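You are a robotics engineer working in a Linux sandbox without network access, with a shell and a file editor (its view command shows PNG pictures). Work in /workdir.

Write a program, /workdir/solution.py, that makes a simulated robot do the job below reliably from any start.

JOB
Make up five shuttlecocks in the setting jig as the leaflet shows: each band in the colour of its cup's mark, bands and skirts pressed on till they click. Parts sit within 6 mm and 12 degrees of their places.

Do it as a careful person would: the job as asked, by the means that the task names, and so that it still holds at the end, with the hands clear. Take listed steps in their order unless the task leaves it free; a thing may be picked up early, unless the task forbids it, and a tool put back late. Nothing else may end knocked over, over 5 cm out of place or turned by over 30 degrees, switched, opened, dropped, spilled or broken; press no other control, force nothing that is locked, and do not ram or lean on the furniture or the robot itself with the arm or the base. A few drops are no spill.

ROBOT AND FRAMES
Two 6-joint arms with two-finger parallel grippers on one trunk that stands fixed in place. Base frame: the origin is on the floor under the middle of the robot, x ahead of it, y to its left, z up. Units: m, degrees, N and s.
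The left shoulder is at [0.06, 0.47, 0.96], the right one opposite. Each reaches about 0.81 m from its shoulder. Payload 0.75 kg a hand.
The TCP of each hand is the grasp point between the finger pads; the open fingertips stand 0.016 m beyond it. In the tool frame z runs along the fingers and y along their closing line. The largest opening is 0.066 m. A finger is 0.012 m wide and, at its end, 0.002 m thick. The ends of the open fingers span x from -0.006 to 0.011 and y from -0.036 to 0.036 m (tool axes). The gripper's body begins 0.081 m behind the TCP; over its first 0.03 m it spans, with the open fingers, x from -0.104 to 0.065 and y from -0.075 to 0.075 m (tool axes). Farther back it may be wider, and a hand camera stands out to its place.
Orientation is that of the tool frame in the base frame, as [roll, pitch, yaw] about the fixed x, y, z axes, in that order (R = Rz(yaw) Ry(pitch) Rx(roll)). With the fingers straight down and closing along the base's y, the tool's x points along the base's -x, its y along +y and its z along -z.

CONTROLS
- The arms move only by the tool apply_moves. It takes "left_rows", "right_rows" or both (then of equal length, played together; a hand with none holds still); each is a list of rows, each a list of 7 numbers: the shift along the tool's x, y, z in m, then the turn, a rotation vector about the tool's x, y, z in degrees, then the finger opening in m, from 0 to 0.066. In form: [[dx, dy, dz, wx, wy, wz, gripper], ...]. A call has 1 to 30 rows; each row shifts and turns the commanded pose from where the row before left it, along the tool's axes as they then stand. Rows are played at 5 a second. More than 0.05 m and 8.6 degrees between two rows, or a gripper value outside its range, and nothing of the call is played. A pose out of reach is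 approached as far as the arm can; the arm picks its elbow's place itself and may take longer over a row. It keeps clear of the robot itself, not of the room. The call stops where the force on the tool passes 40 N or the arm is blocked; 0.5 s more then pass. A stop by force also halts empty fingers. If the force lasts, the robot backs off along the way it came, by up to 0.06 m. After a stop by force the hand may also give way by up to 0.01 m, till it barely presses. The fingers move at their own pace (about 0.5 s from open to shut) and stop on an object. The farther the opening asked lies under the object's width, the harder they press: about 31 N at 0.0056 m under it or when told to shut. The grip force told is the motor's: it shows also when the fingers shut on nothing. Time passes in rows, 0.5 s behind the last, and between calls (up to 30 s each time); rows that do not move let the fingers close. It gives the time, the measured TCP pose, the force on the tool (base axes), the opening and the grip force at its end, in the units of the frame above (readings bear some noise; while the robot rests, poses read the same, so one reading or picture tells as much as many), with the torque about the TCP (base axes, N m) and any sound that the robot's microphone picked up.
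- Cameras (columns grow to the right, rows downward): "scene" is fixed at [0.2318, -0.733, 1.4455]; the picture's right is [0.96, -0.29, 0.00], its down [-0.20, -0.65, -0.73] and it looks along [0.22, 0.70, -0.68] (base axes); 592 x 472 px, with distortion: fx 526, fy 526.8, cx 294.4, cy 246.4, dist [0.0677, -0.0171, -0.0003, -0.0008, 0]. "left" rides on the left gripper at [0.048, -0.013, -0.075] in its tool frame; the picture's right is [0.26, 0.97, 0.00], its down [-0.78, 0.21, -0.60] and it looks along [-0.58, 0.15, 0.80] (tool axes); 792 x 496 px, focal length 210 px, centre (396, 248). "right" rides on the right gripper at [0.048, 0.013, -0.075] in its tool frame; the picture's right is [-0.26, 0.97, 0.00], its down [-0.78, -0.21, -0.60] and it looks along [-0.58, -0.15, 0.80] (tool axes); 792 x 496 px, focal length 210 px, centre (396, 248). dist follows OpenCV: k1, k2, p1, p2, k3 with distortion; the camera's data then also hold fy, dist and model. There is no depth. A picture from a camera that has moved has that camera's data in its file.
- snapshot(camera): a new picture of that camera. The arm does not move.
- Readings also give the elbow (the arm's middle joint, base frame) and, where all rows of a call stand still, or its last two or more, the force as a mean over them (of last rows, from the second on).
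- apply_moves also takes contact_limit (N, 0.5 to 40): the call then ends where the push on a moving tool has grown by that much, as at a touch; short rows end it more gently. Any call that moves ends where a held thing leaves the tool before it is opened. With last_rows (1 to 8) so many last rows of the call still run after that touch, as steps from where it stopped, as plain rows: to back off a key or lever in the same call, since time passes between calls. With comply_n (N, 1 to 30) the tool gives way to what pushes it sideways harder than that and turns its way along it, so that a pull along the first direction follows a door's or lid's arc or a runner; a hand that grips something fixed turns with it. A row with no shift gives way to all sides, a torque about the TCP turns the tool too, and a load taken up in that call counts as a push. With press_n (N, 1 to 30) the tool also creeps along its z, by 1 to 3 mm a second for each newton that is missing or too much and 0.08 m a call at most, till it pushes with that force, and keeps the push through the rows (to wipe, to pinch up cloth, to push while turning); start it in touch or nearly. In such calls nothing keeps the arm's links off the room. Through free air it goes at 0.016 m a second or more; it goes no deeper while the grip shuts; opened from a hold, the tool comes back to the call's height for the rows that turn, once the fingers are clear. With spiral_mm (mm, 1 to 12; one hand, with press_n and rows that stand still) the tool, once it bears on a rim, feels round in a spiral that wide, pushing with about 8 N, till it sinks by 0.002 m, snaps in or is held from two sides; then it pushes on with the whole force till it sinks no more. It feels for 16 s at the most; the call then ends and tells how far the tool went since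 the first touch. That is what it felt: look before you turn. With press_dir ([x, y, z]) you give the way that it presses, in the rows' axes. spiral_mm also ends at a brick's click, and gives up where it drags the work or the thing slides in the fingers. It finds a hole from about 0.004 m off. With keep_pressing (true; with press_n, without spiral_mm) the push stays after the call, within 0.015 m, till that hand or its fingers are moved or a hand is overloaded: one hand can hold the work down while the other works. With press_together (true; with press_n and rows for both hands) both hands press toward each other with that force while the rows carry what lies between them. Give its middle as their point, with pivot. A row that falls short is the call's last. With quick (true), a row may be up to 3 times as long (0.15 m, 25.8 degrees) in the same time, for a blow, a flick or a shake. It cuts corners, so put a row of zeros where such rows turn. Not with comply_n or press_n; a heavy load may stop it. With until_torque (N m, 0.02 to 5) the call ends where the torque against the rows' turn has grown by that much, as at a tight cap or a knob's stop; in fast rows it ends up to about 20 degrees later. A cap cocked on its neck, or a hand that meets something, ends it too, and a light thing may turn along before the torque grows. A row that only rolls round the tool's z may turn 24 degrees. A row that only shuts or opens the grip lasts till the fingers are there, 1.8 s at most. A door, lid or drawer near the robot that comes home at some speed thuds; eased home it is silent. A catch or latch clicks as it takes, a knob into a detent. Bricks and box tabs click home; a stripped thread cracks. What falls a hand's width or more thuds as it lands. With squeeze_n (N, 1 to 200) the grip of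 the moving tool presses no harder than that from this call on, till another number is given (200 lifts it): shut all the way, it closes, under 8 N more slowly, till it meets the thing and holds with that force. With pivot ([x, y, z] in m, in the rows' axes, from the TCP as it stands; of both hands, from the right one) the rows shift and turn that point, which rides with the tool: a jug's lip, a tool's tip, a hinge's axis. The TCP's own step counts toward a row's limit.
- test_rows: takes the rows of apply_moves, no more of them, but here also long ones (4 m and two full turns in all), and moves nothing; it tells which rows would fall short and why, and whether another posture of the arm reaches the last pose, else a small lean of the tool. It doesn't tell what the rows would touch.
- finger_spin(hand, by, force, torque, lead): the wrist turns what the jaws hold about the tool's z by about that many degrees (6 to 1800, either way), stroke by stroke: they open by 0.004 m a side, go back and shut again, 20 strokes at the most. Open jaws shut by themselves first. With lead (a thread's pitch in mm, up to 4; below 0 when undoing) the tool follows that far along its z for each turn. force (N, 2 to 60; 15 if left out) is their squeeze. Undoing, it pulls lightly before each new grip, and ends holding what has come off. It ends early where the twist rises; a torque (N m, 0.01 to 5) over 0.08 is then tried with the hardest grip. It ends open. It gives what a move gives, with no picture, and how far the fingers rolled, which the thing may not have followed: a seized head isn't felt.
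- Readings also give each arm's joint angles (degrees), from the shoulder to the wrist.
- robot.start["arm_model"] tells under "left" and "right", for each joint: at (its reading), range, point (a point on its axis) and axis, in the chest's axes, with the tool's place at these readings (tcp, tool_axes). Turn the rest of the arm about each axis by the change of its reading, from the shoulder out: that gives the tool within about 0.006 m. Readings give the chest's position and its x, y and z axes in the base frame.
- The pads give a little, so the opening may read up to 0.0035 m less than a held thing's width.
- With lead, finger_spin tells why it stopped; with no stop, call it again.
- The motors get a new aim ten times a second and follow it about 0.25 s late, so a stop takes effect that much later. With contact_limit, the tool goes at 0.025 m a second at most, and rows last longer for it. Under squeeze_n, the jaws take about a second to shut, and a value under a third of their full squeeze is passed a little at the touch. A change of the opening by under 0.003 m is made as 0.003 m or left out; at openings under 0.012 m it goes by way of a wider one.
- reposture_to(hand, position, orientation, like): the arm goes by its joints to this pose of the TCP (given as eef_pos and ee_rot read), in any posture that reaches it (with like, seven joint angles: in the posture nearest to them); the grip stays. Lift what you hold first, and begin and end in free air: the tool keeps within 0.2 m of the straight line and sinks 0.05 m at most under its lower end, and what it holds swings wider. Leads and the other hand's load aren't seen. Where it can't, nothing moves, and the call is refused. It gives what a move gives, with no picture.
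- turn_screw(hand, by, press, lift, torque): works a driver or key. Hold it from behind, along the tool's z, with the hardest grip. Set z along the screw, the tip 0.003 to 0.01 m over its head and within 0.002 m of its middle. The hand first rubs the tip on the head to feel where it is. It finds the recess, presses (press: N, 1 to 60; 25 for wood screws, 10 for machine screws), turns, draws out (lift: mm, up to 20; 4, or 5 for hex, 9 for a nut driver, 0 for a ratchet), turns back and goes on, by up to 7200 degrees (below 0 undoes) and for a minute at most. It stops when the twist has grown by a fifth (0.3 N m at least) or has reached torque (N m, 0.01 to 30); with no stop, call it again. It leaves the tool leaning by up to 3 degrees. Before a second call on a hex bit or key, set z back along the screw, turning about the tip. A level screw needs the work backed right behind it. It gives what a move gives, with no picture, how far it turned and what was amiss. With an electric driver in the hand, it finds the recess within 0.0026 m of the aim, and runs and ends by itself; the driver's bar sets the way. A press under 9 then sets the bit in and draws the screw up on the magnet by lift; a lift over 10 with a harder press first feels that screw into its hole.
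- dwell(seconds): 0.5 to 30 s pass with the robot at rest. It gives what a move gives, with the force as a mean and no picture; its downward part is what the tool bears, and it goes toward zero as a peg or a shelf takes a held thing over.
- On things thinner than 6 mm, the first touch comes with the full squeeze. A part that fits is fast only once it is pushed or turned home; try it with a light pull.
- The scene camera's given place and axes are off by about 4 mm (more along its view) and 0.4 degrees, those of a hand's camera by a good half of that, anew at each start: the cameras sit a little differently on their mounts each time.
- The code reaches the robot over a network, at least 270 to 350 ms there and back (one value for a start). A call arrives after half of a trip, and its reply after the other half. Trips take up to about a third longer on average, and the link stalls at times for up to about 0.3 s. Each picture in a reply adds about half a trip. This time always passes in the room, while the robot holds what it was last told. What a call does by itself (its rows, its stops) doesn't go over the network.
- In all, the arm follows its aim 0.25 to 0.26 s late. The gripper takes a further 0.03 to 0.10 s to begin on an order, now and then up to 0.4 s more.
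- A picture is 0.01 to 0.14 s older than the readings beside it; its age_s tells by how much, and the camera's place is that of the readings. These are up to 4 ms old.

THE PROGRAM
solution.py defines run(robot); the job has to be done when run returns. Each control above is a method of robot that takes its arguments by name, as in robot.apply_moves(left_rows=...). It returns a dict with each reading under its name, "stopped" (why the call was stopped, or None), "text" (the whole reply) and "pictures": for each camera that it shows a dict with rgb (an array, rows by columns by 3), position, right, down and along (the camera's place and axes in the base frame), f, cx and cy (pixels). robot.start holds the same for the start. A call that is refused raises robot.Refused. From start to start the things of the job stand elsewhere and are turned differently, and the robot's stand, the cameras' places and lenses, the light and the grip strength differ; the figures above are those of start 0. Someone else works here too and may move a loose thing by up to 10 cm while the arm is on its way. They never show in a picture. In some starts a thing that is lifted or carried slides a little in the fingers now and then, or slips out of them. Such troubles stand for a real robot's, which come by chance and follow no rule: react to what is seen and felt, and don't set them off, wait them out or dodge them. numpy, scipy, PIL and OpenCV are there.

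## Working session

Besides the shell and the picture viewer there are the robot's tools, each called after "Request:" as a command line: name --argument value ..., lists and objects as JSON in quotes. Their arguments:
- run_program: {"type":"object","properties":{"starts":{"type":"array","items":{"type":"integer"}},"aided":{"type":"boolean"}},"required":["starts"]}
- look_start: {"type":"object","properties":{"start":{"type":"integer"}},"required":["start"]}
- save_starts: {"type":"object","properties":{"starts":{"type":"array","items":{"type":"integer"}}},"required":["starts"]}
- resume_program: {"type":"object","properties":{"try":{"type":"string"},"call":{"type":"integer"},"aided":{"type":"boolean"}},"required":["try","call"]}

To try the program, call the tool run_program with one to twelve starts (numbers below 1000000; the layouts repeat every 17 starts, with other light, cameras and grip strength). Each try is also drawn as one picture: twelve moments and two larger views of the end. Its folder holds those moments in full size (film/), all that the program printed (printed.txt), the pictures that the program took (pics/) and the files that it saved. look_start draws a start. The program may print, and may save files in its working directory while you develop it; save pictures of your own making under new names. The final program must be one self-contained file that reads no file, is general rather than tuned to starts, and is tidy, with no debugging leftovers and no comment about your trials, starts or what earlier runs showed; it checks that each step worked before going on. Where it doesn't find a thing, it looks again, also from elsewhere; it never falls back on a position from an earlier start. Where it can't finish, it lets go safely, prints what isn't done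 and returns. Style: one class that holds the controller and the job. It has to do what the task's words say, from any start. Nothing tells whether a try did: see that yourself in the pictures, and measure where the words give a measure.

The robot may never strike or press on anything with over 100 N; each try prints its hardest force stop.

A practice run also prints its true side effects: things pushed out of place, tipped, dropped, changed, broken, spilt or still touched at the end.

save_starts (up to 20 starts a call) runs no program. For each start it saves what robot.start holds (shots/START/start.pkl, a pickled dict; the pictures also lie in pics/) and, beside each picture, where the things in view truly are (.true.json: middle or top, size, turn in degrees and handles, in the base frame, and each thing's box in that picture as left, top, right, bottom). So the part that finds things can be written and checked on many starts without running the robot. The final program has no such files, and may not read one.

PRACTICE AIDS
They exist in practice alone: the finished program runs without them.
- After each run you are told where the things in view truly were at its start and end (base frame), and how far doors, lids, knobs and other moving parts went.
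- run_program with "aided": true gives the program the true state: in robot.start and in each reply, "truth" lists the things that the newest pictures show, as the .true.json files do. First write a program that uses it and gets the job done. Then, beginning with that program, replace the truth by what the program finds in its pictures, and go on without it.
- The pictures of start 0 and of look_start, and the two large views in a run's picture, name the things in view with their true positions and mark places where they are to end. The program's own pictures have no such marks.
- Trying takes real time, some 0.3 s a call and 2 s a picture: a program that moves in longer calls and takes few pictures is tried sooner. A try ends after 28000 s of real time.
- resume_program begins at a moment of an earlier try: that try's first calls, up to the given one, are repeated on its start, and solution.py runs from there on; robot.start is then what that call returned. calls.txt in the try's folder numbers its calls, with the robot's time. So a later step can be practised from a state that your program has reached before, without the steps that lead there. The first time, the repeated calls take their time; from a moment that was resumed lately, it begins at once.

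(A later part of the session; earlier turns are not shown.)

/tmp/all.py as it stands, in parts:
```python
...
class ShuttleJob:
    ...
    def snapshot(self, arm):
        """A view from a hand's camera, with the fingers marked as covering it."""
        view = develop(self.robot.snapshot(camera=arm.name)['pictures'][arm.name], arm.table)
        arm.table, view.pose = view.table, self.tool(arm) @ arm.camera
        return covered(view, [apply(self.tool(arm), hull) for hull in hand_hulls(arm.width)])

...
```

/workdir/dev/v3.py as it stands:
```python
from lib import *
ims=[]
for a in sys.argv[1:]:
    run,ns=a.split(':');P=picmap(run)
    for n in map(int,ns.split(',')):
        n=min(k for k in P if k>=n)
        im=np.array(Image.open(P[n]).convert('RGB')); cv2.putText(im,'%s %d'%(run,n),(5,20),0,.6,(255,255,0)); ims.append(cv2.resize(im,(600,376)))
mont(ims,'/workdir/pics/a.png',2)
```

View /workdir/pics/a.png

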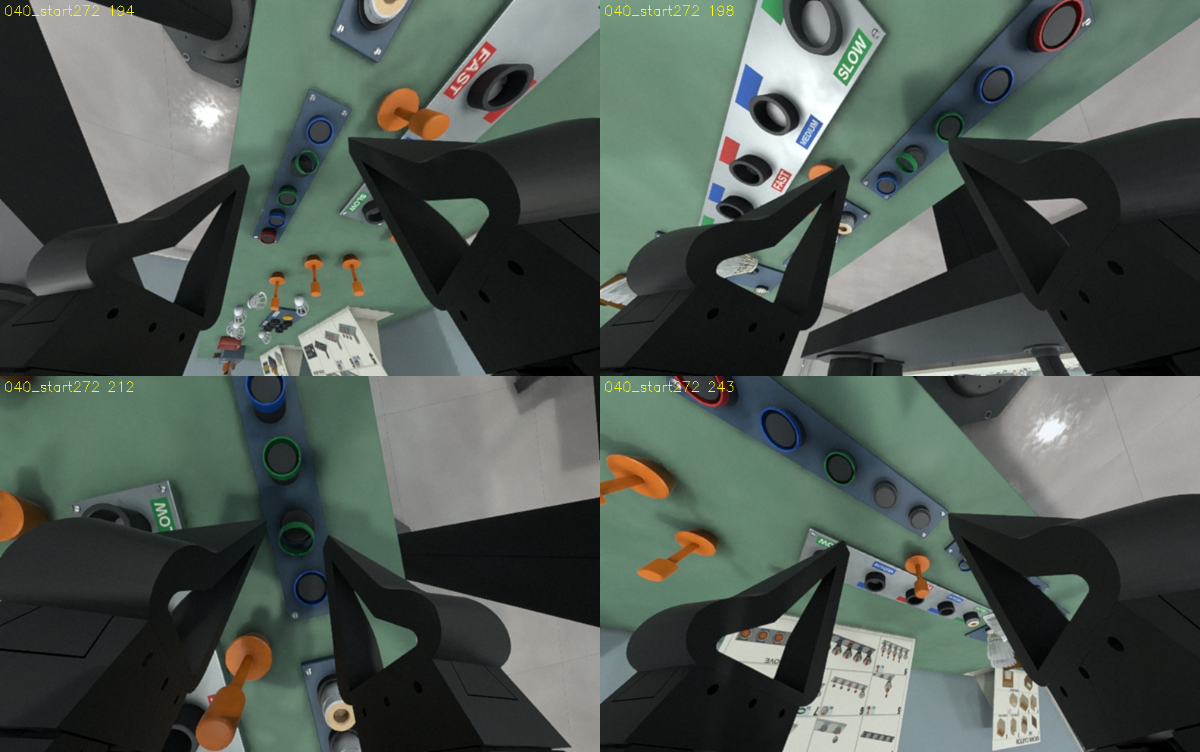

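```bash
cd /workdir; cat src/d_plan.py src/g_route.py
```

```text
# ---------------------------------------------------------------- heights, grasps and postures

# Height maps have square cells this wide; GROUND holds their places on the table.
CELL = 2
GROUND = lattice(np.arange(-160, 700, CELL), np.arange(-720, 720, CELL), 0).reshape(-1, 1440 // CELL, 3)
# Where there may be room to put a part down: between the trays and the jig, and to the jig's right.
SPARE_SPOTS = np.r_[lattice(57, np.arange(-400, 260, 25)), lattice((140, 220), (-240, -310, -380))]
# The arms work within these joint angles, well away from their stops and from a straight elbow or wrist.
LOWEST, HIGHEST = np.array([(-130, -20, 27, -100, 22, -160), (130, 79.5, 138, 100, 118, 160)]) * DEG
# No command goes past these.
STOPS = np.array([(-170, -40, 20, -170, 21.5, -170), (170, 81, 150, 170, 122, 170)]) * DEG
# The travel that the shoulder has to have left for pressing.
RESERVE = 3 * DEG
SPINS = pose(axes=about_z(np.arange(0, 360, 12) * DEG))
# Prices weigh one way of doing a thing against another: one more putting down, going into the jig with a steep
# grasp, and coming within a margin of a thing, by more than an overlap in height.
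RELAY_PRICE, STEEP_PRICE = 4., 12.
MARGINS = ((2, 3.5, np.inf), (2, 1.5, 30), (6, 1.5, 3), (12, 1.5, 1))


def under(points):
    """The cells of a height map that lie under points."""
    return tuple(np.clip((points[..., axis] - GROUND[0, 0, axis]) / CELL + .5, 0, GROUND.shape[axis] - 1).astype(int)
                 for axis in (0, 1))


def heaped(heights, clouds):
    """A height map with sets of points added to it."""
    heights = heights.copy()
    for points in clouds:
        np.maximum.at(heights, under(points), points[:, 2])
    return heights


def widened(image, by):
    return cv2.dilate(image, cv2.getStructuringElement(cv2.MORPH_ELLIPSE, (2 * (by // CELL) + 1,) * 2))


def with_margins(heights):
    return [widened(heights, margin) for margin, *_ in MARGINS]


def gap(heights, points):
    """How far points can sink before one of them meets a height map."""
    return (points[..., 2] - heights[under(points)]).min(-1)


def station_heights():
    heights = np.zeros(GROUND.shape[:2], np.float32)
    for middle, half, top, *_ in PLATES:
        heights[(abs(GROUND[..., :2] - middle) <= half).all(-1)] = top + 2
    return heaped(heights, [CUP + (*cup, 0) for cup in CUPS]
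                  + [kind.holder + (*seat, 0) for kind in KINDS.values() for seat in kind.seats])


def in_jig(kind, cup):
    return pose((*CUPS[cup], KINDS[kind].fitted))


def seats_for(kind):
    return [pose((*seat, KINDS[kind].seated)) for seat in KINDS[kind].seats]


def body(part):
    return apply(part.pose, KINDS[part.kind].shape)


def middle(part):
    return apply(part.pose, KINDS[part.kind].bulk * UP)


def resting(heights, kind, spots, axes):
    """The poses of a part that is turned this way and let down with its middle over each spot."""
    places = pose(np.c_[spots, np.zeros(len(spots))], axes) @ pose(-KINDS[kind].bulk * UP)
    return lifted(places, -gap(heights, apply(places, KINDS[kind].shape[::7])))


def sits(part, place):
    """Whether a part is at a place, by a good margin."""
    half = KINDS[part.kind].height / 2 * UP
    return length(apply(part.pose, half) - apply(place, half)) < 4.2 and tilt_of(inverse(place) @ part.pose) < 10 * DEG


def strays(part):
    """Whether a part is off its tray's seats."""
    return not any(sits(part, seat) for seat in seats_for(part.kind))


def upended(kind, place):
    return place @ pose(KINDS[kind].height * UP, about_y(np.pi))


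def settled(heights, seats, kind, place):
    """Rounds a measured pose off to a seat or to standing on either end, where it is close to that."""
    if tilt_of(place) > 120 * DEG:
        return upended(kind, settled(heights, seats, kind, upended(kind, place)))
    centre = place @ pose(KINDS[kind].bulk * UP)
    within, lean_on_seat, lean = (4, 20, 12) if kind == 'band' else (2.5, 6, 6)
    seats = [seat for seat in seats if apart(seat, centre) < within]
    if tilt_of(place) > (lean_on_seat if seats else lean) * DEG:
        return place
    upright = seats[0] if seats else resting(heights, kind, centre[None, :2, 3], np.eye(3))[0]
    return upright if abs(upright[2, 3] - place[2, 3]) < 4 else place


def nuisance(part, place):
    """The price of leaving a part at a place to have it out of the way; that is far from where it is, and in no cup."""
    if apart(place, part.pose) > 80 and abs(place[0, 3] - CUPS[0][0]) > 5:
        return 600 / length(place[:2, 3] - np.mean(CUPS, 0))
    return np.inf


def wobble(height, axes, shifts, turns):
    """The doubt about a part that may be shifted and turned along these axes about a point of its own axis."""
    effect = np.kron(np.eye(2), axes)
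    effect[:3] += np.cross(height * UP, effect[3:], axisb=0, axisc=0)
    return effect @ spread(shifts, np.multiply(turns, DEG)) @ effect.T


def contact(degrees, height, depth, width, opening, shift=0., aside=0., ride=0., steepest=35, extra=0):
    """A way for the fingers to meet a part across its axis, with the tool leaning from that axis by so many degrees.

    They meet it at a height of its axis and at a depth along the tool, where it has a width. They come in from aside
    with an opening; held is the part's pose in the tool. A tapered part rides up by so much for each mm that the
    fingers shut beyond that width.
    """
    tilt, aside = degrees * DEG, aside if degrees < 0 else -aside
    held = pose((FINGERTIPS[0] + shift * np.sin(tilt), 0, depth)) @ inverse(pose(height * UP, about_y(np.pi - tilt)))
    hand = np.r_[hand_shape(opening), hand_shape(min(width + 9, OPEN))[:2 * len(FINGER)] + aside * held[:3, 0]]
    price = extra + min((degrees / 30) ** 2, 1.1 + abs(degrees) / 100)
    return SimpleNamespace(held=held, height=height, width=width, opening=opening, aside=aside, hand=hand,
                           ride=ride, price=price, steep=abs(degrees) > steepest)


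def grasp(kind, degrees):
    """Where a part is held: near its top, or at its foot if the tool comes from that end.

    The fingertips end just short of a band's foot: lower they would bear on the cork, higher they would lose the band.
    """
    if kind == 'cork':
        return contact(degrees, 20.5, 13, 24, 38, shift=3) if abs(degrees) < 35 else contact(degrees, 14, 10, 25, 44)
    if kind == 'band':
        end = np.sign(90 - abs(degrees))
        height = 2.85 + end * np.interp(abs(np.sin(degrees * DEG)), (0, .5, .75, 1), (1.1, 1.75, 1.5, .3))
        return contact(degrees, height, 13, 26.5, 38, shift=4 * end)
    if abs(degrees) > 110:
        return contact(degrees, 10, 10, 29, 50) if kind == 'skirt' else contact(degrees, 11, 10, 35, 52)
    if kind == 'skirt':
        return contact(degrees, 64, 7, 61, OPEN, aside=17 * (abs(degrees) < 50), ride=4, steepest=45)
    return contact(degrees, 62, 11, 16, 40, steepest=50)


TILTS = [0] + [side * degrees for degrees in (8, 15, 21, 27, 33, 40, 48, 56, 70, 85, 100, 117, 132, 146, 160)
               for side in (1, -1)]
GRASPS = {kind: [grasp(kind, degrees) for degrees in TILTS] for kind in KINDS}
# A cork that lies on a rim leaves room only for the very tips.
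GRASPS['cork'] += [contact(degrees, 15, 14.5, 25, 40, extra=6) for degrees in TILTS if 35 < abs(degrees) < 110]
# A lying cone can also be taken by its neck, which stands clear of the table.
GRASPS['cone'] += [contact(degrees, 33, 12, 7, 20) for degrees in TILTS if 50 < abs(degrees) < 125]
# The fingertips press a band on its upper edge, and a skirt from within its rim; they leave 9 mm wider than the width.
PRESSES = {'band': [contact(degrees, 5.7, 16, 26, 23, shift=8) for degrees in TILTS if abs(degrees) < 45],
           'skirt': [contact(degrees, 67, -4, 15, 40) for degrees in TILTS if abs(degrees) < 50]}


def strain(joints):
    """How awkward postures are, such as with the wrist low over the robot's base; infinite where an arm isn't to go."""
    room = np.minimum(joints - LOWEST, HIGHEST - joints).min(-1)
    _, _, elbow, roll, _, spin = np.moveaxis(joints / DEG, -1, 0)
    stretch = (38 / elbow) ** 4 + np.interp(elbow, (31, 34), (3, 0))
    price = stretch + (roll / 50) ** 2 + (spin / 90) ** 2 + .4 * np.exp(-abs(room) / (4 * DEG))
    wrist = forward(joints) @ (0, 0, -HAND, 1)
    return np.where(room > 0, price + 8 * ((wrist[..., 0] < 175) & (wrist[..., 2] < 5)), np.inf)


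FULL_JIG = [apply(in_jig(kind, cup), KINDS[kind].shape) for kind, cup in STEPS]

    # ------------------------------------------------------------ choosing the part, the arm and the grasp

    def loose(self, kind=None):
        return [part for part in self.parts if part.cup is None and kind in (None, part.kind)]

    def others(self, *parts):
        return [other for other in self.parts if not any(other is part for part in parts)]

    def heights(self, *without):
        """The height map of the station and all parts but the given ones."""
        return heaped(self.ground, map(body, self.others(*without)))

    def seats(self, kind):
        """The places made for a kind of part: on its tray, and in the cups that are ready for it."""
        return seats_for(kind) + [in_jig(kind, cup) for cup in range(len(CUPS)) if self.next_for(cup) == kind]

    def prices(self, grasps, place, maps, reserve=0.):
        """What it costs each arm to hold a part at a pose with each grasp, and the tool's best pose for that."""
        tools = place @ SPINS @ inverse([grasp.held for grasp in grasps])[:, None]
        price = np.array([strain(self.joints_for(arm, tools) + (0, reserve, 0, 0, 0, 0))
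                          + .1 * strain(self.joints_for(arm, lifted(tools, 70)) + (0, 0, 12 * DEG, 0, 0, 0))
                          for arm in self.arms])
        slant = abs(tools[..., 2, 1])
        price += np.where((slant < .75) & (tools[..., 2, 2] < -.3), (slant / .2) ** 2, np.inf)
        for failure in self.failures:
            price += 3 * (abs((tools - failure) * (1, 1, 1, .01)).max((-2, -1)) < .2)
        for number, grasp in enumerate(grasps):
            possible = np.isfinite(price[:, number]).any(0)
            points = apply(tools[number, possible], grasp.hand)
            below, wary = under(points), np.clip((6 - grasp.hand[:, 2]) / 30, 0, 1)
            for (margin, overlap, penalty), heights in zip(MARGINS, maps):
                tight = (points[..., 2] - margin * wary - heights[below]).min(1) < -overlap
                price[:, number, possible] += np.where(tight, penalty, 0)
            price[:, number] += grasp.price
        return price.min(2), tools[np.arange(len(grasps)), price.argmin(2)]

    def free_places(self, kind, lying):
        """Where a part may be put down for a while: upright, and on request also on its side."""
        spots = SPARE_SPOTS[widened(self.heights(), 28)[under(SPARE_SPOTS)] == 0]
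        standing = list(pose(np.c_[spots, np.zeros(len(spots))]))
        places = {'cork': seats_for(kind), 'skirt': self.seats(kind)}.get(kind, standing)
        for heading, tilt in lattice(np.arange(0, 360, 45), KINDS[kind].laid) * DEG if lying else []:
            places += [place for place in resting(0 * self.ground, kind, spots[::3], about_z(heading) @ about_y(tilt))
                       if gap(self.ground, apply(place, KINDS[kind].shape)) > -1]
        others = [body(part) for part in self.others(*(arm.load for arm in self.arms))
                  if part.cup is None or self.next_for(part.cup) != kind]
        others = widened(heaped(0 * self.ground - 9, others), 6)
        return [place for place in places if gap(others, apply(place, KINDS[kind].shape)) > 0]

    def first_leg(self, part, cup, places, relays):
        """The first leg of a part's cheapest way. Its stops are the cup and free places, whose prices are in relays."""
        kind, grasps = part.kind, GRASPS[part.kind]
        below = [other for other in self.parts if cup is not None and other.cup == cup]
        pick_price, pick_tools = self.prices(grasps, part.pose, with_margins(self.heights(part)))
        home = self.prices(grasps, in_jig(kind, cup or 0), with_margins(self.heights(part, *below)),
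                           RESERVE * (kind == 'band'))
        price, tools = map(np.array, zip(home, *relays))
        in_cups = [True] + [place[2, 3] == KINDS[kind].fitted for place in places]
        price[in_cups] += [STEEP_PRICE * grasp.steep for grasp in grasps]
        if cup is None:
            ahead = np.array([np.inf] + [nuisance(part, place) for place in places])
        else:
            ahead = np.array([0] + [np.inf] * len(places))
        for _ in range(4):
            holding = (price + ahead[:, None, None]).min(0)
            ahead = np.minimum(ahead, (price + holding).min((1, 2)) + RELAY_PRICE)
        total = pick_price + price + ahead[:, None, None] - part.pose[1, 3] / 400
        stop, side, hold = np.unravel_index(total.argmin(), total.shape)
        return SimpleNamespace(part=part, arm=self.arms[side], grasp=grasps[hold], tool=pick_tools[side, hold],
                               place=tools[stop, side, hold] @ grasps[hold].held, cup=None if stop else cup,
                               price=total.min())

    def route(self, parts, cup=None):
        """The first leg of the cheapest way to bring one of the parts into a cup or, with no cup, out of the way.

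        The way may lead over free places, at which the part changes hands or is taken with another grasp.
        """
        kind = parts[0].kind
        heights = self.heights(*parts) if len(parts) == 1 else self.heights()
        maps = with_margins(heaped(heights, FULL_JIG if cup is None else []))
        for effort, enough in enumerate((RELAY_PRICE, 5 * RELAY_PRICE, np.inf)):
            places = self.free_places(kind, lying=effort > 1) if effort else []
            relays = [self.prices(GRASPS[kind], place, maps) for place in places]
            best = min((self.first_leg(part, cup, places, relays) for part in parts), key=lambda leg: leg.price)
            if best.price < enough:
                return best
        return None

    def open_route(self, parts, cup):
        """The first leg of a route or, if there is none, of moving aside a loose part that bars it."""
        leg = self.route(parts, cup)
        spots = np.array([middle(part)[:2] for part in parts] + ([] if cup is None else [CUPS[cup]]))
        for other in sorted(self.loose(), key=lambda other: length(spots - middle(other)[:2]).min())[:len(parts) + 3]:
            aside = not leg and self.route([other])
            if aside:
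                other.pose, before = aside.place, other.pose
                leg = self.route(parts, cup) and aside
                other.pose = before
        return leg

    def next_for(self, cup):
        """The kind of part that a cup needs next, if any."""
        return [*KINDS, None][sum(part.cup == cup for part in self.parts)]

    def next_leg(self, parts, cup):
        """What to move next to get one of the parts into a cup: first of all whatever is or will be in the way."""
        kind, full = parts[0].kind, with_margins(heaped(self.ground, FULL_JIG))
        room = apply(in_jig(kind, cup), KINDS[kind].shape)
        for part in filter(strays, self.loose()):
            intrudes = gap(widened(heaped(0 * self.ground, [body(part)]), 4), room) < 0
            shut_in = (kind == 'skirt' and not any(sits(part, seat) for seat in self.seats(part.kind))
                       and self.prices(GRASPS[part.kind], part.pose, full)[0].min() > 5)
            leg = (intrudes or shut_in) and self.open_route([part], cup if any(part is one for one in parts) else None)
            if leg:
                return leg
        return self.open_route(parts, cup)
```

```bash
cd /workdir/dev; export OMP_NUM_THREADS=1; echo $PYTHONPATH; python v3.py 042_start312:435,437,444,467,503,507,554,587
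```

```text
(no output)
```

View /workdir/pics/a.png

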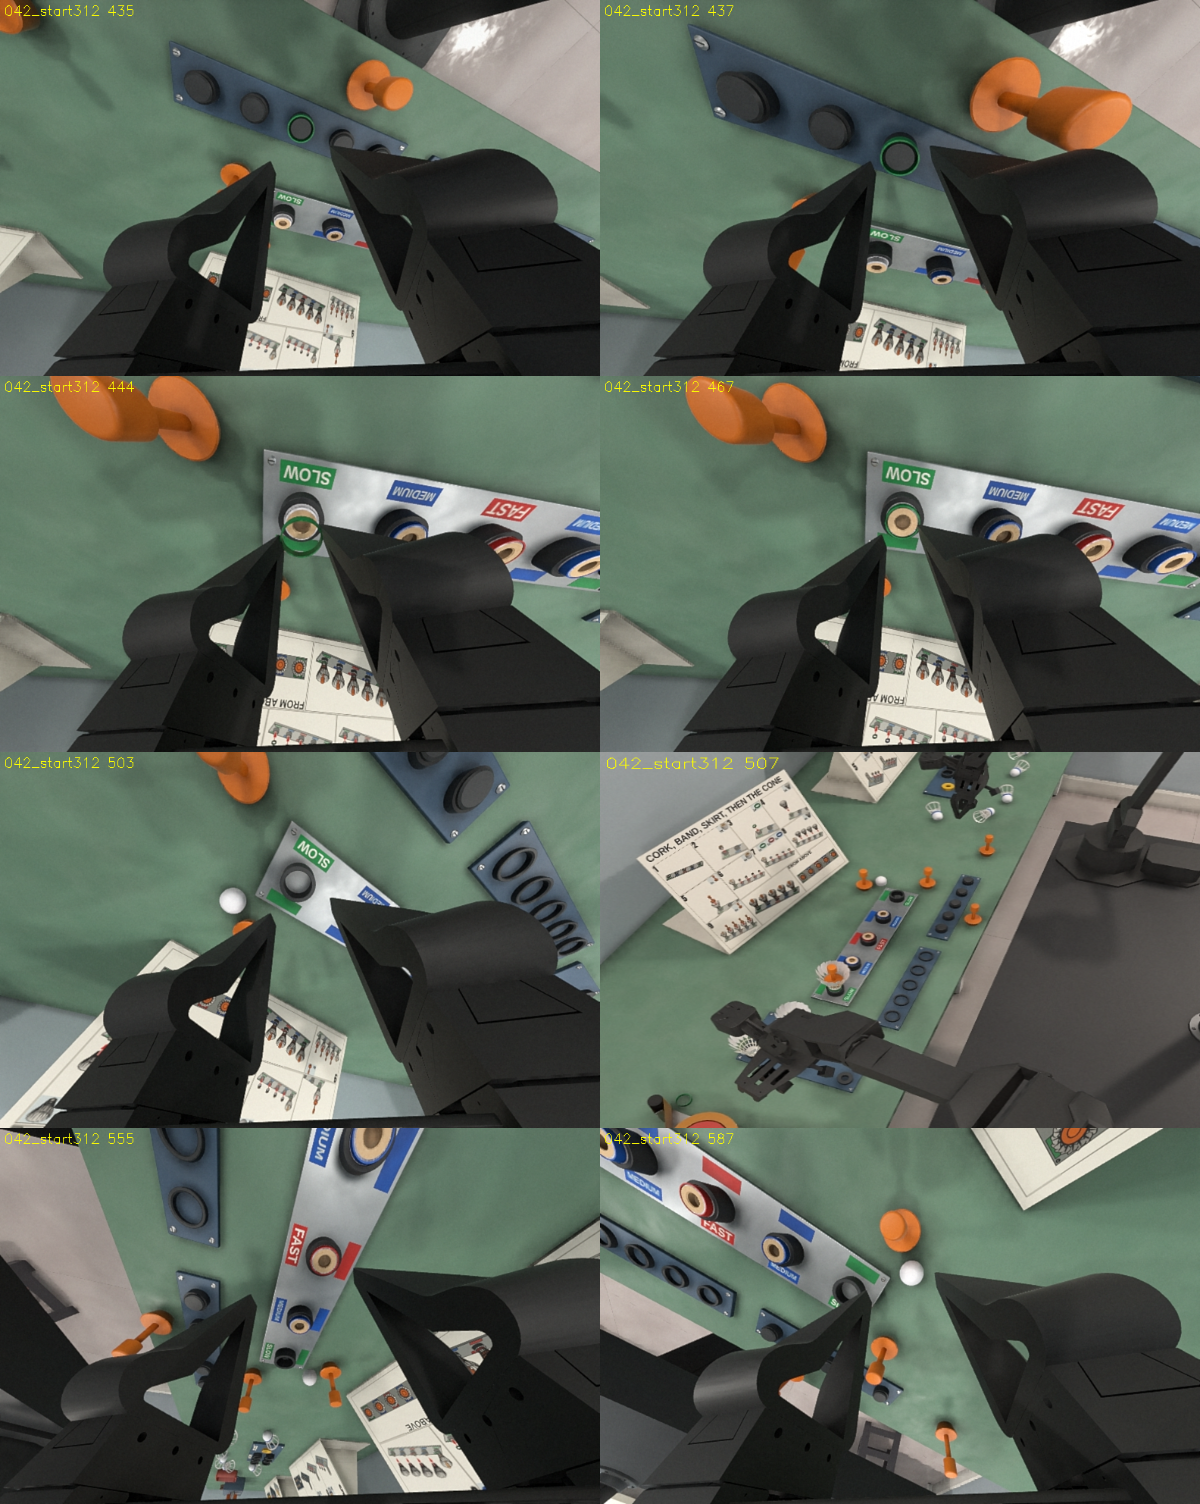

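```bash
cd /workdir; ls -l --time-style=full-iso runs/042_start*/film.png runs/042_start312/solution.py runs/042_start312/pics/003_left.png | cut -c25-; awk 'NR>=443 && NR<=503 {printf "%s %s %.1f %s\n",$1,$2,$2-p,$4} {p=$2}' runs/042_start312/calls.txt | paste - - -; nproc; cat od3.sh at.sh mk.sh; cat dev/x_base.py dev/x6.py
```

```text
 1264149 1970-01-01 00:00:00.000000000 +0000 runs/042_start307/film.png
 1241031 1970-01-01 00:00:00.000000000 +0000 runs/042_start308/film.png
 1301307 1970-01-01 00:00:00.000000000 +0000 runs/042_start309/film.png
 1290916 1970-01-01 00:00:00.000000000 +0000 runs/042_start310/film.png
 1269672 1970-01-01 00:00:00.000000000 +0000 runs/042_start311/film.png
 1287507 1970-01-01 00:00:00.000000000 +0000 runs/042_start312/film.png
  470625 1970-01-01 00:00:00.000000000 +0000 runs/042_start312/pics/003_left.png
   94786 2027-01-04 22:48:55.572361834 +0000 runs/042_start312/solution.py
 1331461 1970-01-01 00:00:00.000000000 +0000 runs/042_start313/film.png
 1260677 1970-01-01 00:00:00.000000000 +0000 runs/042_start314/film.png
443 1069.6 4.1 apply_moves	444 1069.9 0.3 snapshot	445 1072.6 2.7 apply_moves
446 1074.4 1.8 apply_moves	447 1077.0 2.6 apply_moves	448 1079.9 2.9 apply_moves
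449 1081.7 1.8 apply_moves	450 1083.3 1.6 apply_moves	451 1084.9 1.6 apply_moves
452 1086.6 1.7 apply_moves	453 1089.0 2.4 apply_moves	454 1091.0 2.0 apply_moves
455 1092.6 1.6 apply_moves	456 1094.4 1.8 apply_moves	457 1096.3 1.9 apply_moves
458 1098.1 1.8 apply_moves	459 1099.7 1.6 apply_moves	460 1101.7 2.0 apply_moves
461 1103.6 1.9 apply_moves	462 1105.4 1.8 apply_moves	463 1112.0 6.6 apply_moves
464 1113.4 1.4 apply_moves	465 1117.1 3.7 apply_moves	466 1119.5 2.4 apply_moves
467 1119.8 0.3 snapshot	468 1123.3 3.5 apply_moves	469 1124.9 1.6 apply_moves
470 1126.6 1.7 apply_moves	471 1128.2 1.6 apply_moves	472 1129.6 1.4 apply_moves
473 1131.6 2.0 apply_moves	474 1133.2 1.6 apply_moves	475 1135.1 1.9 apply_moves
476 1136.7 1.6 apply_moves	477 1138.7 2.0 apply_moves	478 1141.7 3.0 apply_moves
479 1144.4 2.7 apply_moves	480 1148.2 3.8 apply_moves	481 1150.0 1.8 apply_moves
482 1152.0 2.0 apply_moves	483 1155.1 3.1 apply_moves	484 1156.7 1.6 apply_moves
485 1159.9 3.2 apply_moves	486 1161.9 2.0 apply_moves	487 1164.2 2.3 apply_moves
488 1165.8 1.6 apply_moves	489 1167.6 1.8 apply_moves	490 1170.6 3.0 apply_moves
491 1173.1 2.5 apply_moves	492 1177.1 4.0 apply_moves	493 1179.1 2.0 apply_moves
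494 1180.9 1.8 apply_moves	495 1183.3 2.4 apply_moves	496 1185.0 1.7 apply_moves
497 1186.8 1.8 apply_moves	498 1188.3 1.5 apply_moves	499 1189.7 1.4 apply_moves
500 1195.3 5.6 apply_moves	501 1196.4 1.1 reposture_to	502 1201.1 4.7 apply_moves
503 1201.4 0.3 snapshot		
2
#!/bin/sh
# odd events, listing in each stock only what is new
/workdir/odd.sh "$@" | python -c "
import sys,re,os
seen=[]
def f(m):
    global seen
    k=m.group(1);p=[int(x) for x in m.group(2).split()]+[int(m.group(3))//4]
    old=any(k==a and max(abs(x-y) for x,y in zip(p,b))<=3 for a,b in seen);seen.append((k,p))
    return '' if old else m.group(0)
for l in sys.stdin:
    if l.startswith('=='): seen=[]
    l=re.sub(r' ?\((\w+), \[([-\d ]+)\]/(\d+),[^)]*\)',f,l.rstrip())
    for a,b in ((r' L\[[^]]*\] \[[^]]*\]',''),(r' ?missing \[\] ?',' '),('true ',''),(r' in row \d+ of \d+\]',''),(r'stopped in row \d+ \(\w+ hand\): ',''),(r'the force on the tool passed its limit at (\d+ N)[^>]*',r'\1'),(r' w[\d.]+ (T[^ ]* [^ ]* [^ ]* )?SLID( T[^]]*\]/\d+)?',' SLID'),(r', \)',')'),(r' w[\d.]+( T\[[^]]*\]/\d+)?',''),('STOCK','S'),(r\"missing \[\('(\w+)', [^]]*\]\",r'no-\1'),(' +',' ')): l=re.sub(a,b,l)
    print(l[:int(os.environ.get('W',400))])
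"
#!/bin/sh
/workdir/lg.sh $1 | awk -v a=$2 -v b=$3 '{n=substr($1,2)+0; if(n>=a&&n<=b)print}' | cut -c1-${4:-150}
#!/bin/sh
cd /workdir
if [ -n "$1" ]; then cat src/[a-y]_*.py dev/x_base.py dev/$1.py > solution.py; else cat src/*.py > solution.py; fi
python -m py_compile solution.py


import pickle, time, traceback, resource
from PIL import Image
np.set_printoptions(suppress=True, linewidth=250, precision=1)
class Spy:
    def __init__(s, robot):
        s.r = robot; s.start = robot.start; s.Refused = robot.Refused; s.n = 0; s.truth = robot.start.get('truth'); s.pic = None
    def __getattr__(s, k):
        f = getattr(s.r, k)
        def g(**kw):
            s.n += 1
            r = f(**kw)
            if r.get('truth'): s.truth = r['truth']
            if k == 'snapshot':
                s.pic = {a: b for a, b in r['pictures'][kw['camera']].items() if a != 'rgb'}
                Image.fromarray(np.uint8(r['pictures'][kw['camera']]['rgb'])).save('p%04d.jpg' % s.n, quality=96, subsampling=0)
            return r
        return g
LAST = [None]; FITS = []; _fit = fit
def fit(*a):
    LAST[0] = _fit(*a); FITS.append(LAST[0]); return LAST[0]
def brief(T): return '%s/%.0f' % (T[:3, 3], tilt_of(T) / DEG)
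class X(ShuttleJob):
    def __init__(s, robot):
        s.log = []; s.txt = open('log.txt', 'w'); s.tag = ''; s.t0 = time.time()
        super().__init__(Spy(robot))
    def say(s, *a):
        print('[%d]' % s.robot.n, *a, file=s.txt, flush=True)
    def note(s, reply):
        s.reply = reply
        ex = [l[:200] for l in reply['text'].split('\n') if l and not l.startswith(('left_', 'right_', 'clock', 'chest', 'left joints allow', 'right joints allow', 'stops so far'))]
        if s.robot.n and (ex or reply['stopped']): s.say('TEXT', reply['stopped'] and 'STOP', ex)
        return super().note(reply)
    def force(s, arm): return np.array(s.reply[arm.name + '_wrist_force']) @ about_z(arm.joints[0])
    def follow(s, arm, legs, pace):
        r = super().follow(arm, legs, pace); Z = about_z(arm.joints[0])
        s.say('go', arm.name[0], 'at', s.tool(arm)[:3, 3], 'err', between(s.tool(arm, legs[-1][-1]), s.tool(arm))[:3] @ Z, 'top %.0f' % s.tool(arm, np.concatenate(legs))[:, 2, 3].max(), 'w %.1f' % arm.width)
        return r
    def grip(s, arm, opening, **kw):
        r = super().grip(arm, opening, **kw)
        s.say('grip', arm.name[0], '%.0f' % opening, 'w %.1f' % arm.width, s.reply[arm.name + '_grasp_force'], 'at', s.tool(arm)[:3, 3])
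        return r
    def scene(s):
        v = super().scene(); s.log.append(dict(kind='scene', n=s.robot.n, pic=s.robot.pic, pose=v.pose, truth=s.robot.truth, tag=s.tag)); return v
    def look(s, arm):
        T0 = s.tool(arm)
        v = super().look(arm); m = LAST[0]; e = between(T0, s.tool(arm)); Z = about_z(arm.joints[0]); v.n = s.robot.n
        s.say('look', arm.name[0], s.tag, 'innov', e[:3] @ Z, e[3:] @ Z / DEG, m.hits, '%.2f' % m.quality)
        s.log.append(dict(kind='look', hand=arm.name, tag=s.tag, n=s.robot.n, pic=s.robot.pic, q=arm.joints, pose=v.pose, camera=arm.camera, T0=T0, hits=m.hits, quality=m.quality, width=arm.width, truth=s.robot.truth, station=s.station, errors=arm.errors, table=v.table,
                          held=arm.held if arm.load else None, load=arm.load and dict(vars(arm.load)), parts=[dict(vars(p)) for p in s.parts], leaflet=s.leaflet))
        return v
    def push_step(s, arm, goal, push=0.):
        s.most = max(getattr(s, 'most', 0), push); r = super().push_step(arm, goal, push); Z = about_z(arm.joints[0])
        s.say('push', '%.0f' % push, 'z %.1f' % s.tool(arm)[2, 3], 'err', between(goal, s.tool(arm))[:3] @ Z, 'F', s.force(arm).round(), 'w %.1f' % arm.width)
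        return r
    def true_of(s, part):
        if not hasattr(s, 'org'): s.org = np.r_[np.round((s.station[:2, 3] - (35, 0)) / 50) * 50 + (35, 0), 740]
        c = apply(part.pose, KINDS[part.kind].height / 2 * UP)
        T = [(np.array(t['centre']) * 1000 - s.org - c, t.get('tilt', 0)) for t in s.robot.truth or [] if part.kind in t['name'] and 'centre' in t]
        if not T: return ''
        d, t = min(T, key=lambda x: length(x[0])); return 'true %s/%d' % (d, t) if length(d) < 40 else ''
    def survey(s, views):
        s.tag = 'survey'; s.say('SURVEY'); s.quiet = True
        super().survey(views); s.quiet = False
        s.say('STOCK', 'missing', list(s.missing().elements()), [(p.kind, brief(p.pose), s.true_of(p)) for p in s.loose() if not any(np.allclose(p.pose, q) for q in seats_for(p.kind))])
    def refine(s, views, part, *a):
        b = part.pose; m = super().refine(views, part, *a)
        if not s.quiet and m.shown: s.say('refine', part.kind, brief(b), 'step', m.step[:3], m.step[3:5] / DEG, 'q %.2f/%d' % (m.quality, m.shown), s.true_of(part))
        return m
    def pick(s, arm, part, grasp, tool):
        s.tag = part.kind + ' pick'; s.say('PICK', arm.name, part.kind, part.colour or '', brief(part.pose), 'grasp %.0f' % (180 - tilt_of(grasp.held) / DEG), 'q', (s.joints_for(arm, tool) / DEG).round())
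        r = super().pick(arm, part, grasp, tool)
        if not r: s.say('PICK FAILED')
        return r
    def check_load(s, arm):
        h = arm.held; del FITS[:]; r = super().check_load(arm); m = max(FITS[-3:-1], key=lambda m: m.hits); m = FITS[-1] if FITS[-1].hits > 1.3 * m.hits and FITS[-1].quality > LIKELY else m
        before = s.true_of(SimpleNamespace(kind=arm.load.kind, pose=s.tool(arm) @ h))
        s.say('LOAD', apply(nudge(m.step), arm.grasp.height * UP) - arm.grasp.height * UP, m.step[3:5] / DEG, 'q %.2f' % m.quality, 'w %.1f' % arm.width, before, ('' if np.allclose(arm.held[:3, :3], h[:3, :3]) else 'SLID ') + s.true_of(SimpleNamespace(kind=arm.load.kind, pose=s.tool(arm) @ arm.held)))
        return r
    def inspect(s, views):
        q = s.quiet; s.quiet = False; r = super().inspect(views); s.quiet = q
        if not r: s.say('NOTE inspection failed')
        return r
    def press_home(s, part, cup):
        s.tag = 'press'; r = super().press_home(part, cup); arm = [a for a in s.arms if not a.parked]
        if arm: s.robot.snapshot(camera=arm[0].name); s.say('HOME', arm[0].name[0].upper() + '%.0f' % (180 - tilt_of(s.tool(arm[0])) / DEG), 'ok' if r else 'FAILED', s.true_of(SimpleNamespace(kind=part.kind, pose=in_jig(part.kind, cup))))
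        return r
    def press(s, arm, goal, *a):
        s.most = 0; n = s.robot.n; r = super().press(arm, goal, *a); s.say('PRESS' if arm.load else 'PRESS TIPS', s.robot.n - n, 'calls', 'above %.1f' % r, 'push', s.most, 'click', s.clicked, 'w %.1f' % arm.width); return r
    def put(s, arm, place, cup=None):
        part = arm.load; s.tag = part.kind + ' put'; s.say('PUT', cup, brief(place), 'q', (s.joints_for(arm, place @ inverse(arm.held)) / DEG).round())
        r = super().put(arm, place, cup); s.say('PUT', 'ok' if r else 'FAILED', s.true_of(SimpleNamespace(kind=part.kind, pose=place)) if part.kind != 'band' else ''); return r
    def main(s):
        try: s.go()
        except Exception as e: print(repr(e)); s.say(traceback.format_exc())
        pickle.dump(s.log, open('log.pkl', 'wb')); print('calls', s.robot.n, 'clock', s.reply['clock'], 'cpu %.0f real %.0f' % (time.process_time(), time.time() - s.t0), 'MB', resource.getrusage(0).ru_maxrss // 1000)
class X1(X):
    def go(s):
        try: s.work()
        finally: s.finish()
def run(robot): X1(robot).main()
```

```bash
cd /workdir; grep -c "press_home" runs/0{3,4}*/printed.txt | grep -v ":0" | head -70; grep -h "press_home" runs/041_start288/printed.txt | head -5; sed -n 1,146p src/b_model.py | grep -n -i "band\|cork\|CUP\|FINGER" | cut -c1-200
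```

```text
36:CUPS = [(130, y) for y in (188, 104, 20, -64, -148)]
37:CUP = revolved((0, 8), (13.3, 8), (13.3, 22.8), (17.5, 22.8))
42:MARKS = [((x + side, y), (6.9, 19.9), 6.9, 6.9, 'mark', 'pale') for x, y in CUPS for side in (29, -29)]
47:# A part has a kind, a colour if it is a band, a pose, and a cup once it is fitted.
50:# colour: the layer that it shows in; where rings and fills name none, it is a band's own colour.
55:# blur: the shift and the degrees by which the hand's camera can misjudge it between the fingers.
59:    'cork': SimpleNamespace(
62:        colour='cork', slop=.3, blur=(1.4, 4),
68:    'band': SimpleNamespace(
93:STEPS += [(kind, 5 - cup if kind == 'skirt' else cup) for kind in KINDS for cup in range(1, 5)]
98:LAYERS = [*HUES, 'mark', 'white', 'cork', 'dark', 'thread']
102:# The finger on the tool's +y side, counted from its pad: its crisp edges, and the corners of a hull round it.
103:FINGER_EDGES = [((-2.9, .27, 12.65), (-23.03, 5.79, -43.85), 24), ((5.1, .03, 16.11), (.55, -.03, 16.02), 4),
105:FINGER_HULL = np.array([(-2, 0, 16), (8, 0, 16), (8, 2.1, 16), (-2, 2.1, 16), (-26, 6.4, -51), (29, 6, -51),
107:FINGERTIPS = np.array([2.8, 0, 16])
108:FINGER_ROOT = lattice((-27, 29), (6, 27), (-48, -74))
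110:FINGER = loft(6, (16, -2, 8, 0, 2), (-40, -22, 26, 5, 27), (-74, -27, 29, 6, 27))
118:    finger = FINGER + (0, opening / 2, 0)
119:    return np.concatenate([finger, finger * (1, -1, 1), BODY])
125:                     for hull in (FINGER_HULL, FINGER_ROOT) for side in (1, -1)]
```

```bash
cd /workdir; sed -n 57,78p src/b_model.py | cut -c1-200; cat lg.sh; grep -H "HOME" runs/0{2[4-9],3,4}*/log.txt | wc -l; for f in runs/0{3,4}*/log.txt; do awk -v f=$f '/PICK (left|right)/{k=$4} /HOME/{ if(k=="band") print f, $0}' $f; done | cut -c6-120; echo; grep -h "PRESS [0-9]" runs/0{39,41}*/log.txt | awk '$8>4' | awk '{print $8, $10}' | sort -n | uniq -c | paste - - - -
```

```text
# entry above that it has to be in line.
KINDS = {
    'cork': SimpleNamespace(
        shape=revolved((0, 0), (4, 0), (11, 5.5), (13, 12), (13, 17), (12, 22.6), (0, 22.6)),
        height=22.6, size=26., bulk=12., lying=(25, 48, 70, 90, 115, 150, 180), laid=(88, 112),
        colour='cork', slop=.3, blur=(1.4, 4),
        pieces=[(6, [(4, -1.5), (8.3, .9), (11, 3.9), (12.4, 6.9), (13, 10.9), (13, 16.7), (11.7, 22)])],
        rings=[(11.4, 22, 'tan', 'not tan', 5, .8, -1), (-6, 22, 'tan', 'dark', 5, .1, 0)],
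        fills={'white': [(4, 1), (8, 3.5), (10.5, 8), (11.5, 13), (11.5, 17)], 'tan': [(3, 22), (7.5, 22), (9.5, 22)]},
        seats=[(0, y) for y in (216, 168, 120, 72, 24)], holder=revolved((0, 6), (12, 6), (12, 11), (14.5, 11)),
        seated=6., fitted=8.4, entry=10.),
    'band': SimpleNamespace(
        shape=revolved((13, 0), (13, 5.7)),
        height=5.7, size=24., bulk=3., lying=(18, 40, 74, 90), laid=(74,), colour='mark', blur=(3.5, 12),
        pieces=[], rings=[(12.5, 2.85, None, None, 3, .2, 0)], fills={None: [(12.5, 2), (12.5, 3.7)]},
        seats=[(0, y) for y in (-74, -122, -170, -218, -266)], holder=revolved((0, 19), (10, 19), (10, 16), (13, 16)),
        seated=16., fitted=25., entry=6.),
    'skirt': SimpleNamespace(
        shape=revolved((0, 0), (5.5, 0), (5.5, 5.2), (12.8, 5.2), (32, 63), (30, 67)),
        height=67., size=60., bulk=52., lying=(20, 50, 72, 95, 180), laid=(72,), colour='pale', slop=.8, blur=(.5, 1),
        pieces=[(20, [(12.8, 5.2), (31.2, 55), (33, 64), (31, 67)])],
        rings=[(14.5, 18, 'thread', 'thread', 3, .1, 0), (18.25, 30.2, 'thread', 'thread', 3, .1, 0)],
#!/bin/sh
sed -e 's/ dq \[[^]]*\]//' -e 's/ sd \[[^]]*\]//' -e 's/  */ /g' -e 's/\[ /[/g' -e "s/{[^}]*} //" -e 's/\([0-9]\.[0-9]\)[0-9]\([] ]\)/\1\2/g' /workdir/runs/$1/log.txt
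456
030_start139/log.txt [252] HOME L8 FAILED true [0.  0.  0.1]/178
030_start139/log.txt [317] HOME L1 FAILED 
030_start140/log.txt [222] HOME L0 FAILED 
030_start140/log.txt [282] HOME L0 FAILED 
030_start140/log.txt [1694] HOME R0 FAILED 
030_start140/log.txt [1751] HOME R0 FAILED 
030_start140/log.txt [1901] HOME R0 FAILED 
030_start140/log.txt [1956] HOME R15 FAILED 
030_start140/log.txt [2098] HOME R0 FAILED 
030_start140/log.txt [2156] HOME R0 FAILED true [0.  0.  0.1]/180
030_start140/log.txt [2331] HOME R15 FAILED 
030_start140/log.txt [2393] HOME R0 FAILED 
030_start141/log.txt [1119] HOME R15 FAILED true [0.  0.  0.1]/179
030_start141/log.txt [1182] HOME R8 FAILED true [1.  0.  0.1]/179
030_start144/log.txt [929] HOME R16 FAILED true [1.  0.  0.1]/179
030_start144/log.txt [985] HOME R15 FAILED true [0.  0.  0.1]/178
030_start147/log.txt [239] HOME L0 FAILED 
030_start147/log.txt [308] HOME L0 FAILED 
031_start150/log.txt [892] HOME L9 FAILED true [0.  0.  0.1]/180
031_start150/log.txt [973] HOME R28 FAILED true [0.  0.  0.1]/180
031_start150/log.txt [1443] HOME R0 FAILED true [0.  0.  0.1]/180
031_start150/log.txt [1520] HOME R0 FAILED true [0.  0.  0.1]/180
031_start151/log.txt [1041] HOME R16 FAILED true [0.  0.  0.1]/180
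031_start151/log.txt [1103] HOME R15 FAILED true [0.  0.  0.1]/180
031_start153/log.txt [650] HOME R15 ok true [0.  0.  0.1]/0
031_start157/log.txt [617] HOME L9 FAILED true [0.  0.  0.1]/180
031_start157/log.txt [685] HOME L8 FAILED true [0.  0.  0.1]/180
031_start157/log.txt [911] HOME R1 FAILED true [-1.   1.   3.1]/9
031_start157/log.txt [976] HOME R1 FAILED true [-1.   0.   2.1]/8
031_start157/log.txt [1185] HOME R0 FAILED true [0.  0.  0.1]/180
031_start157/log.txt [1248] HOME R16 FAILED true [0.  0.  0.1]/180
031_start157/log.txt [1405] HOME R0 ok true [0.  0.  0.1]/0
031_start157/log.txt [1520] HOME R1 FAILED true [ 0.  -1.   0.1]/180
031_start157/log.txt [1588] HOME R0 FAILED true [0.  0.  0.1]/180
031_start162/log.txt [1113] HOME R0 ok 
032_start163/log.txt [159] HOME L0 ok 
033_start169/log.txt [139] HOME L8 ok 
033_start173/log.txt [495] HOME L21 ok 
033_start176/log.txt [431] HOME R21 ok 
033_start177/log.txt [529] HOME R15 ok 
033_start187/log.txt [474] HOME R15 ok 
034_start178/log.txt [459] HOME R15 ok 
034_start180/log.txt [156] HOME L9 ok 
034_start180/log.txt [544] HOME R8 ok 
034_start182/log.txt [493] HOME L8 ok 
034_start182/log.txt [548] HOME R15 ok 
034_start182/log.txt [603] HOME R8 ok 
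034_start183/log.txt [144] HOME L9 ok 
034_start184/log.txt [155] HOME L8 ok 
034_start184/log.txt [465] HOME R16 ok 
034_start184/log.txt [501] HOME R8 ok 
035_start195/log.txt [163] HOME L8 ok 
035_start200/log.txt [525] HOME L27 FAILED 
035_start200/log.txt [591] HOME L28 FAILED 
035_start200/log.txt [798] HOME L29 FAILED 
035_start200/log.txt [865] HOME L29 FAILED 
035_start200/log.txt [1010] HOME L28 FAILED 
035_start200/log.txt [1067] HOME L34 FAILED 
035_start200/log.txt [1177] HOME L27 FAILED 
035_start200/log.txt [1238] HOME L27 FAILED 
035_start200/log.txt [1400] HOME L34 FAILED 
035_start200/log.txt [1462] HOME L28 FAILED 
035_start200/log.txt [1601] HOME L28 ok 
035_start200/log.txt [1686] HOME R22 ok 
035_start203/log.txt [513] HOME L27 ok 
035_start203/log.txt [580] HOME R40 FAILED 
035_start203/log.txt [635] HOME R40 FAILED 
035_start203/log.txt [763] HOME L41 FAILED 
035_start204/log.txt [518] HOME R8 ok 
035_start210/log.txt [534] HOME R0 ok 
035_start211/log.txt [658] HOME L28 ok 
035_start211/log.txt [729] HOME R34 FAILED 
035_start211/log.txt [787] HOME R34 FAILED 
035_start211/log.txt [1121] HOME L42 FAILED 
035_start211/log.txt [1173] HOME R40 FAILED 
035_start211/log.txt [1340] HOME L40 FAILED 
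035_start211/log.txt [1402] HOME R41 FAILED 
035_start211/log.txt [1680] HOME R48 FAILED 
035_start211/log.txt [1734] HOME R33 FAILED 
036_start203/log.txt [310] HOME L15 ok true [0.  0.  0.1]/0
036_start203/log.txt [430] HOME L27 ok true [0.  0.  0.1]/0
036_start211/log.txt [307] HOME L16 ok true [0.  0.  0.1]/0
036_start211/log.txt [482] HOME R28 ok true [0.  0.  0.1]/0
036_start217/log.txt [325] HOME L16 ok true [0.  0.  0.1]/0
036_start217/log.txt [536] HOME R27 ok true [0.  0.  0.1]/0
036_start220/log.txt [331] HOME L15 ok true [0.  0.  0.1]/0
036_start224/log.txt [333] HOME L15 ok true [0.  0.  0.1]/0
036_start228/log.txt [383] HOME L15 ok true [0.  0.  0.1]/0
036_start228/log.txt [635] HOME R28 FAILED 
036_start234/log.txt [289] HOME L8 ok true [0.  0.  0.1]/1
036_start234/log.txt [329] HOME L15 ok true [0.  0.  0.1]/0
036_start237/log.txt [322] HOME L15 ok true [0.  0.  0.1]/0
036_start237/log.txt [546] HOME R33 FAILED 
037_start203/log.txt [430] HOME L41 FAILED true [1.  1.  2.1]/6
037_start203/log.txt [496] HOME L40 FAILED true [ 0.  -1.   2.1]/6
037_start203/log.txt [611] HOME L41 FAILED true [0.  0.  0.1]/180
037_start203/log.txt [673] HOME L41 FAILED true [0.  0.  0.1]/180
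037_start203/log.txt [788] HOME L41 FAILED true [0.  0.  0.1]/180
037_start203/log.txt [857] HOME L41 FAILED true [0.  0.  0.1]/180
037_start203/log.txt [979] HOME L40 ok true [0.  0.  0.1]/0
037_start203/log.txt [1022] HOME R40 ok 
037_start211/log.txt [330] HOME L16 ok true [0.  0.  0.1]/0
037_start211/log.txt [450] HOME L40 ok true [0.  0.  0.1]/0
037_start211/log.txt [507] HOME R34 ok true [0.  0.  0.1]/0
037_start224/log.txt [463] HOME L9 FAILED 
037_start224/log.txt [627] HOME L40 ok true [0.  0.  0.1]/0
037_start224/log.txt [673] HOME R33 ok true [0.  0.  0.1]/0
037_start228/log.txt [286] HOME L9 ok 
037_start228/log.txt [375] HOME L16 ok true [0.  0.  0.1]/0
037_start228/log.txt [468] HOME L40 ok true [0.  0.  0.1]/0
037_start228/log.txt [518] HOME R33 ok 
037_start234/log.txt [390] HOME L40 ok true [0.  0.  0.1]/0
037_start234/log.txt [455] HOME L41 FAILED 
037_start234/log.txt [630] HOME L41 ok 
037_start237/log.txt [439] HOME L39 ok true [0.  0.  0.1]/0
037_start237/log.txt [488] HOME R40 ok 
038_start203/log.txt [281] HOME L8 ok 
038_start203/log.txt [338] HOME L16 ok true [0.  0.  0.1]/0
038_start203/log.txt [416] HOME L33 ok true [0.  0.  0.1]/0
038_start203/log.txt [465] HOME L40 ok 
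038_start224/log.txt [296] HOME L9 ok 
038_start224/log.txt [347] HOME L15 ok true [0.  0.  0.1]/0
038_start224/log.txt [456] HOME L33 ok true [0.  0.  0.1]/0
038_start224/log.txt [523] HOME R33 ok true [0.  0.  0.1]/0
038_start234/log.txt [275] HOME L8 ok true [0.  0.  0.1]/0
038_start234/log.txt [332] HOME L15 ok true [0.  0.  0.1]/0
038_start234/log.txt [445] HOME L34 ok true [0.  0.  0.1]/0
038_start234/log.txt [574] HOME L41 FAILED 
038_start241/log.txt [287] HOME L8 ok 
038_start241/log.txt [332] HOME L15 ok true [0.  0.  0.1]/0
038_start241/log.txt [408] HOME L33 ok true [0.  0.  0.1]/0
038_start241/log.txt [463] HOME R33 ok 
038_start245/log.txt [281] HOME L8 ok 
038_start245/log.txt [324] HOME L15 ok true [0.  0.  0.1]/0
038_start245/log.txt [437] HOME L34 ok true [0.  0.  0.1]/0
038_start245/log.txt [480] HOME R34 ok 
038_start251/log.txt [296] HOME L8 ok 
038_start251/log.txt [340] HOME L15 ok true [0.  0.  0.1]/0
038_start251/log.txt [457] HOME L33 ok true [0.  0.  0.1]/2
038_start251/log.txt [511] HOME L40 ok 
039_start254/log.txt [448] HOME L15 ok 
039_start256/log.txt [514] HOME R8 ok 
039_start262/log.txt [568] HOME R33 ok 
041_start289/log.txt [145] HOME L9 ok 

      5 6 True	     23 9 True	     21 12 True	     13 15 True
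     12 18 True	      1 21 True	      4 27 False	
```

```bash
cd /workdir; cat > solution.py <<'EOF'
def show(r):
    print([l[:300] for l in r['text'].split('\n') if l and not l.startswith(('left', 'chest'))], r['stopped'])
def run(robot):
    show(robot.start)
    robot.snapshot(camera='right')
    show(robot.apply_moves(right_rows=[[0,0,0,0,0,0,.035]]*2))
    robot.snapshot(camera='right')
EOF
```

```text
(no output)
```

Request:
resume_program --try "042_start312" --call 498

```text
start 312: the program ran to its end; ended at 1191 s after 3 calls; force stops 1, the hardest at 813 N; side effects: none; picture: runs/043_start312/film.png
truly, at the start (base frame, m): blank cork middle [0.335, 0.116, 0.757], turned -90.0 degrees; setting cone middle [0.281, -0.227, 0.775], turned -133.0 degrees; blank cork middle [0.335, 0.068, 0.757], turned -90.0 degrees; setting cone middle [0.552, -0.266, 0.775], turned -66.0 degrees; blank cork middle [0.335, 0.02, 0.757], turned -90.0 degrees; setting cone middle [0.419, -0.324, 0.775], turned -157.0 degrees; blank cork middle [0.335, -0.028, 0.757], turned -90.0 degrees; setting cone middle [0.57, -0.087, 0.775], turned 148.0 degrees; blank cork middle [0.335, -0.076, 0.757], turned -90.0 degrees; setting cone middle [0.331, -0.504, 0.775], turned 104.0 degrees; green speed band middle [0.335, -0.27, 0.759], turned 90.0 degrees; glued skirt middle [0.4, 0.208, 0.781], turned 90.0 degrees; blue speed band middle [0.335, -0.174, 0.759], turned 90.0 degrees; glued skirt middle [0.49, 0.208, 0.781], turned 90.0 degrees; red speed band middle [0.335, -0.366, 0.759], turned 90.0 degrees; glued skirt middle [0.355, 0.292, 0.781], turned 90.0 degrees
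truly, at the end (base frame, m): 
['clock: 1188.3', 'right_eef_pos: [0.436, -0.3136, 0.8681]', 'right_ee_rot: [-172.7, -13.9, -156.4]', 'right_wrist_force: [-0.7, -0.8, -3.7]', 'right_moment: [0.19, -0.07, -0.06]', 'right_width: 0.0661', 'right_grasp_force: 0.1', 'right_joint angles: [25.9, 27.1, 0.0, 90.6, -6.9, 76.6, 3.8]', 'right_elbow: [0.231, -0.3869, 1.2001]', "right joints allow a turn about the tool's z of: [170.0, -170.0]", 'heard: thud, thud', 'stops so far: 1, the hardest at 813 N', 'stopped in row 4 (right hand): the force on the tool passed its limit at 813 N (the readings are from after the stop); the commanded pose is now the measured one'] stopped in row 4 (right hand): the force on the tool passed its limit at 813 N (the readings are from after the stop); the commanded pose is now the measured one
['clock: 1190.2', 'right_eef_pos: [0.4354, -0.3147, 0.8698]', 'right_ee_rot: [-172.6, -14.4, -156.5]', 'right_wrist_force: [-0.8, 0.2, -4.2]', 'right_mean force: [-0.08, -0.33, -4.15]', 'right_moment: [0.17, -0.09, -0.02]', 'right_width: 0.035', 'right_grasp_force: 0.1', 'right_joint angles: [25.8, 27.1, 0.0, 90.4, -7.0, 77.4, 3.8]', 'right_elbow: [0.231, -0.3869, 1.2001]', "right joints allow a turn about the tool's z of: [170.0, -170.0]", 'stops so far: 1, the hardest at 813 N'] None
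```

```bash
cd /workdir; ./mk.sh; ls runs | tail -2
```

```text
042_start314
043_start312
```

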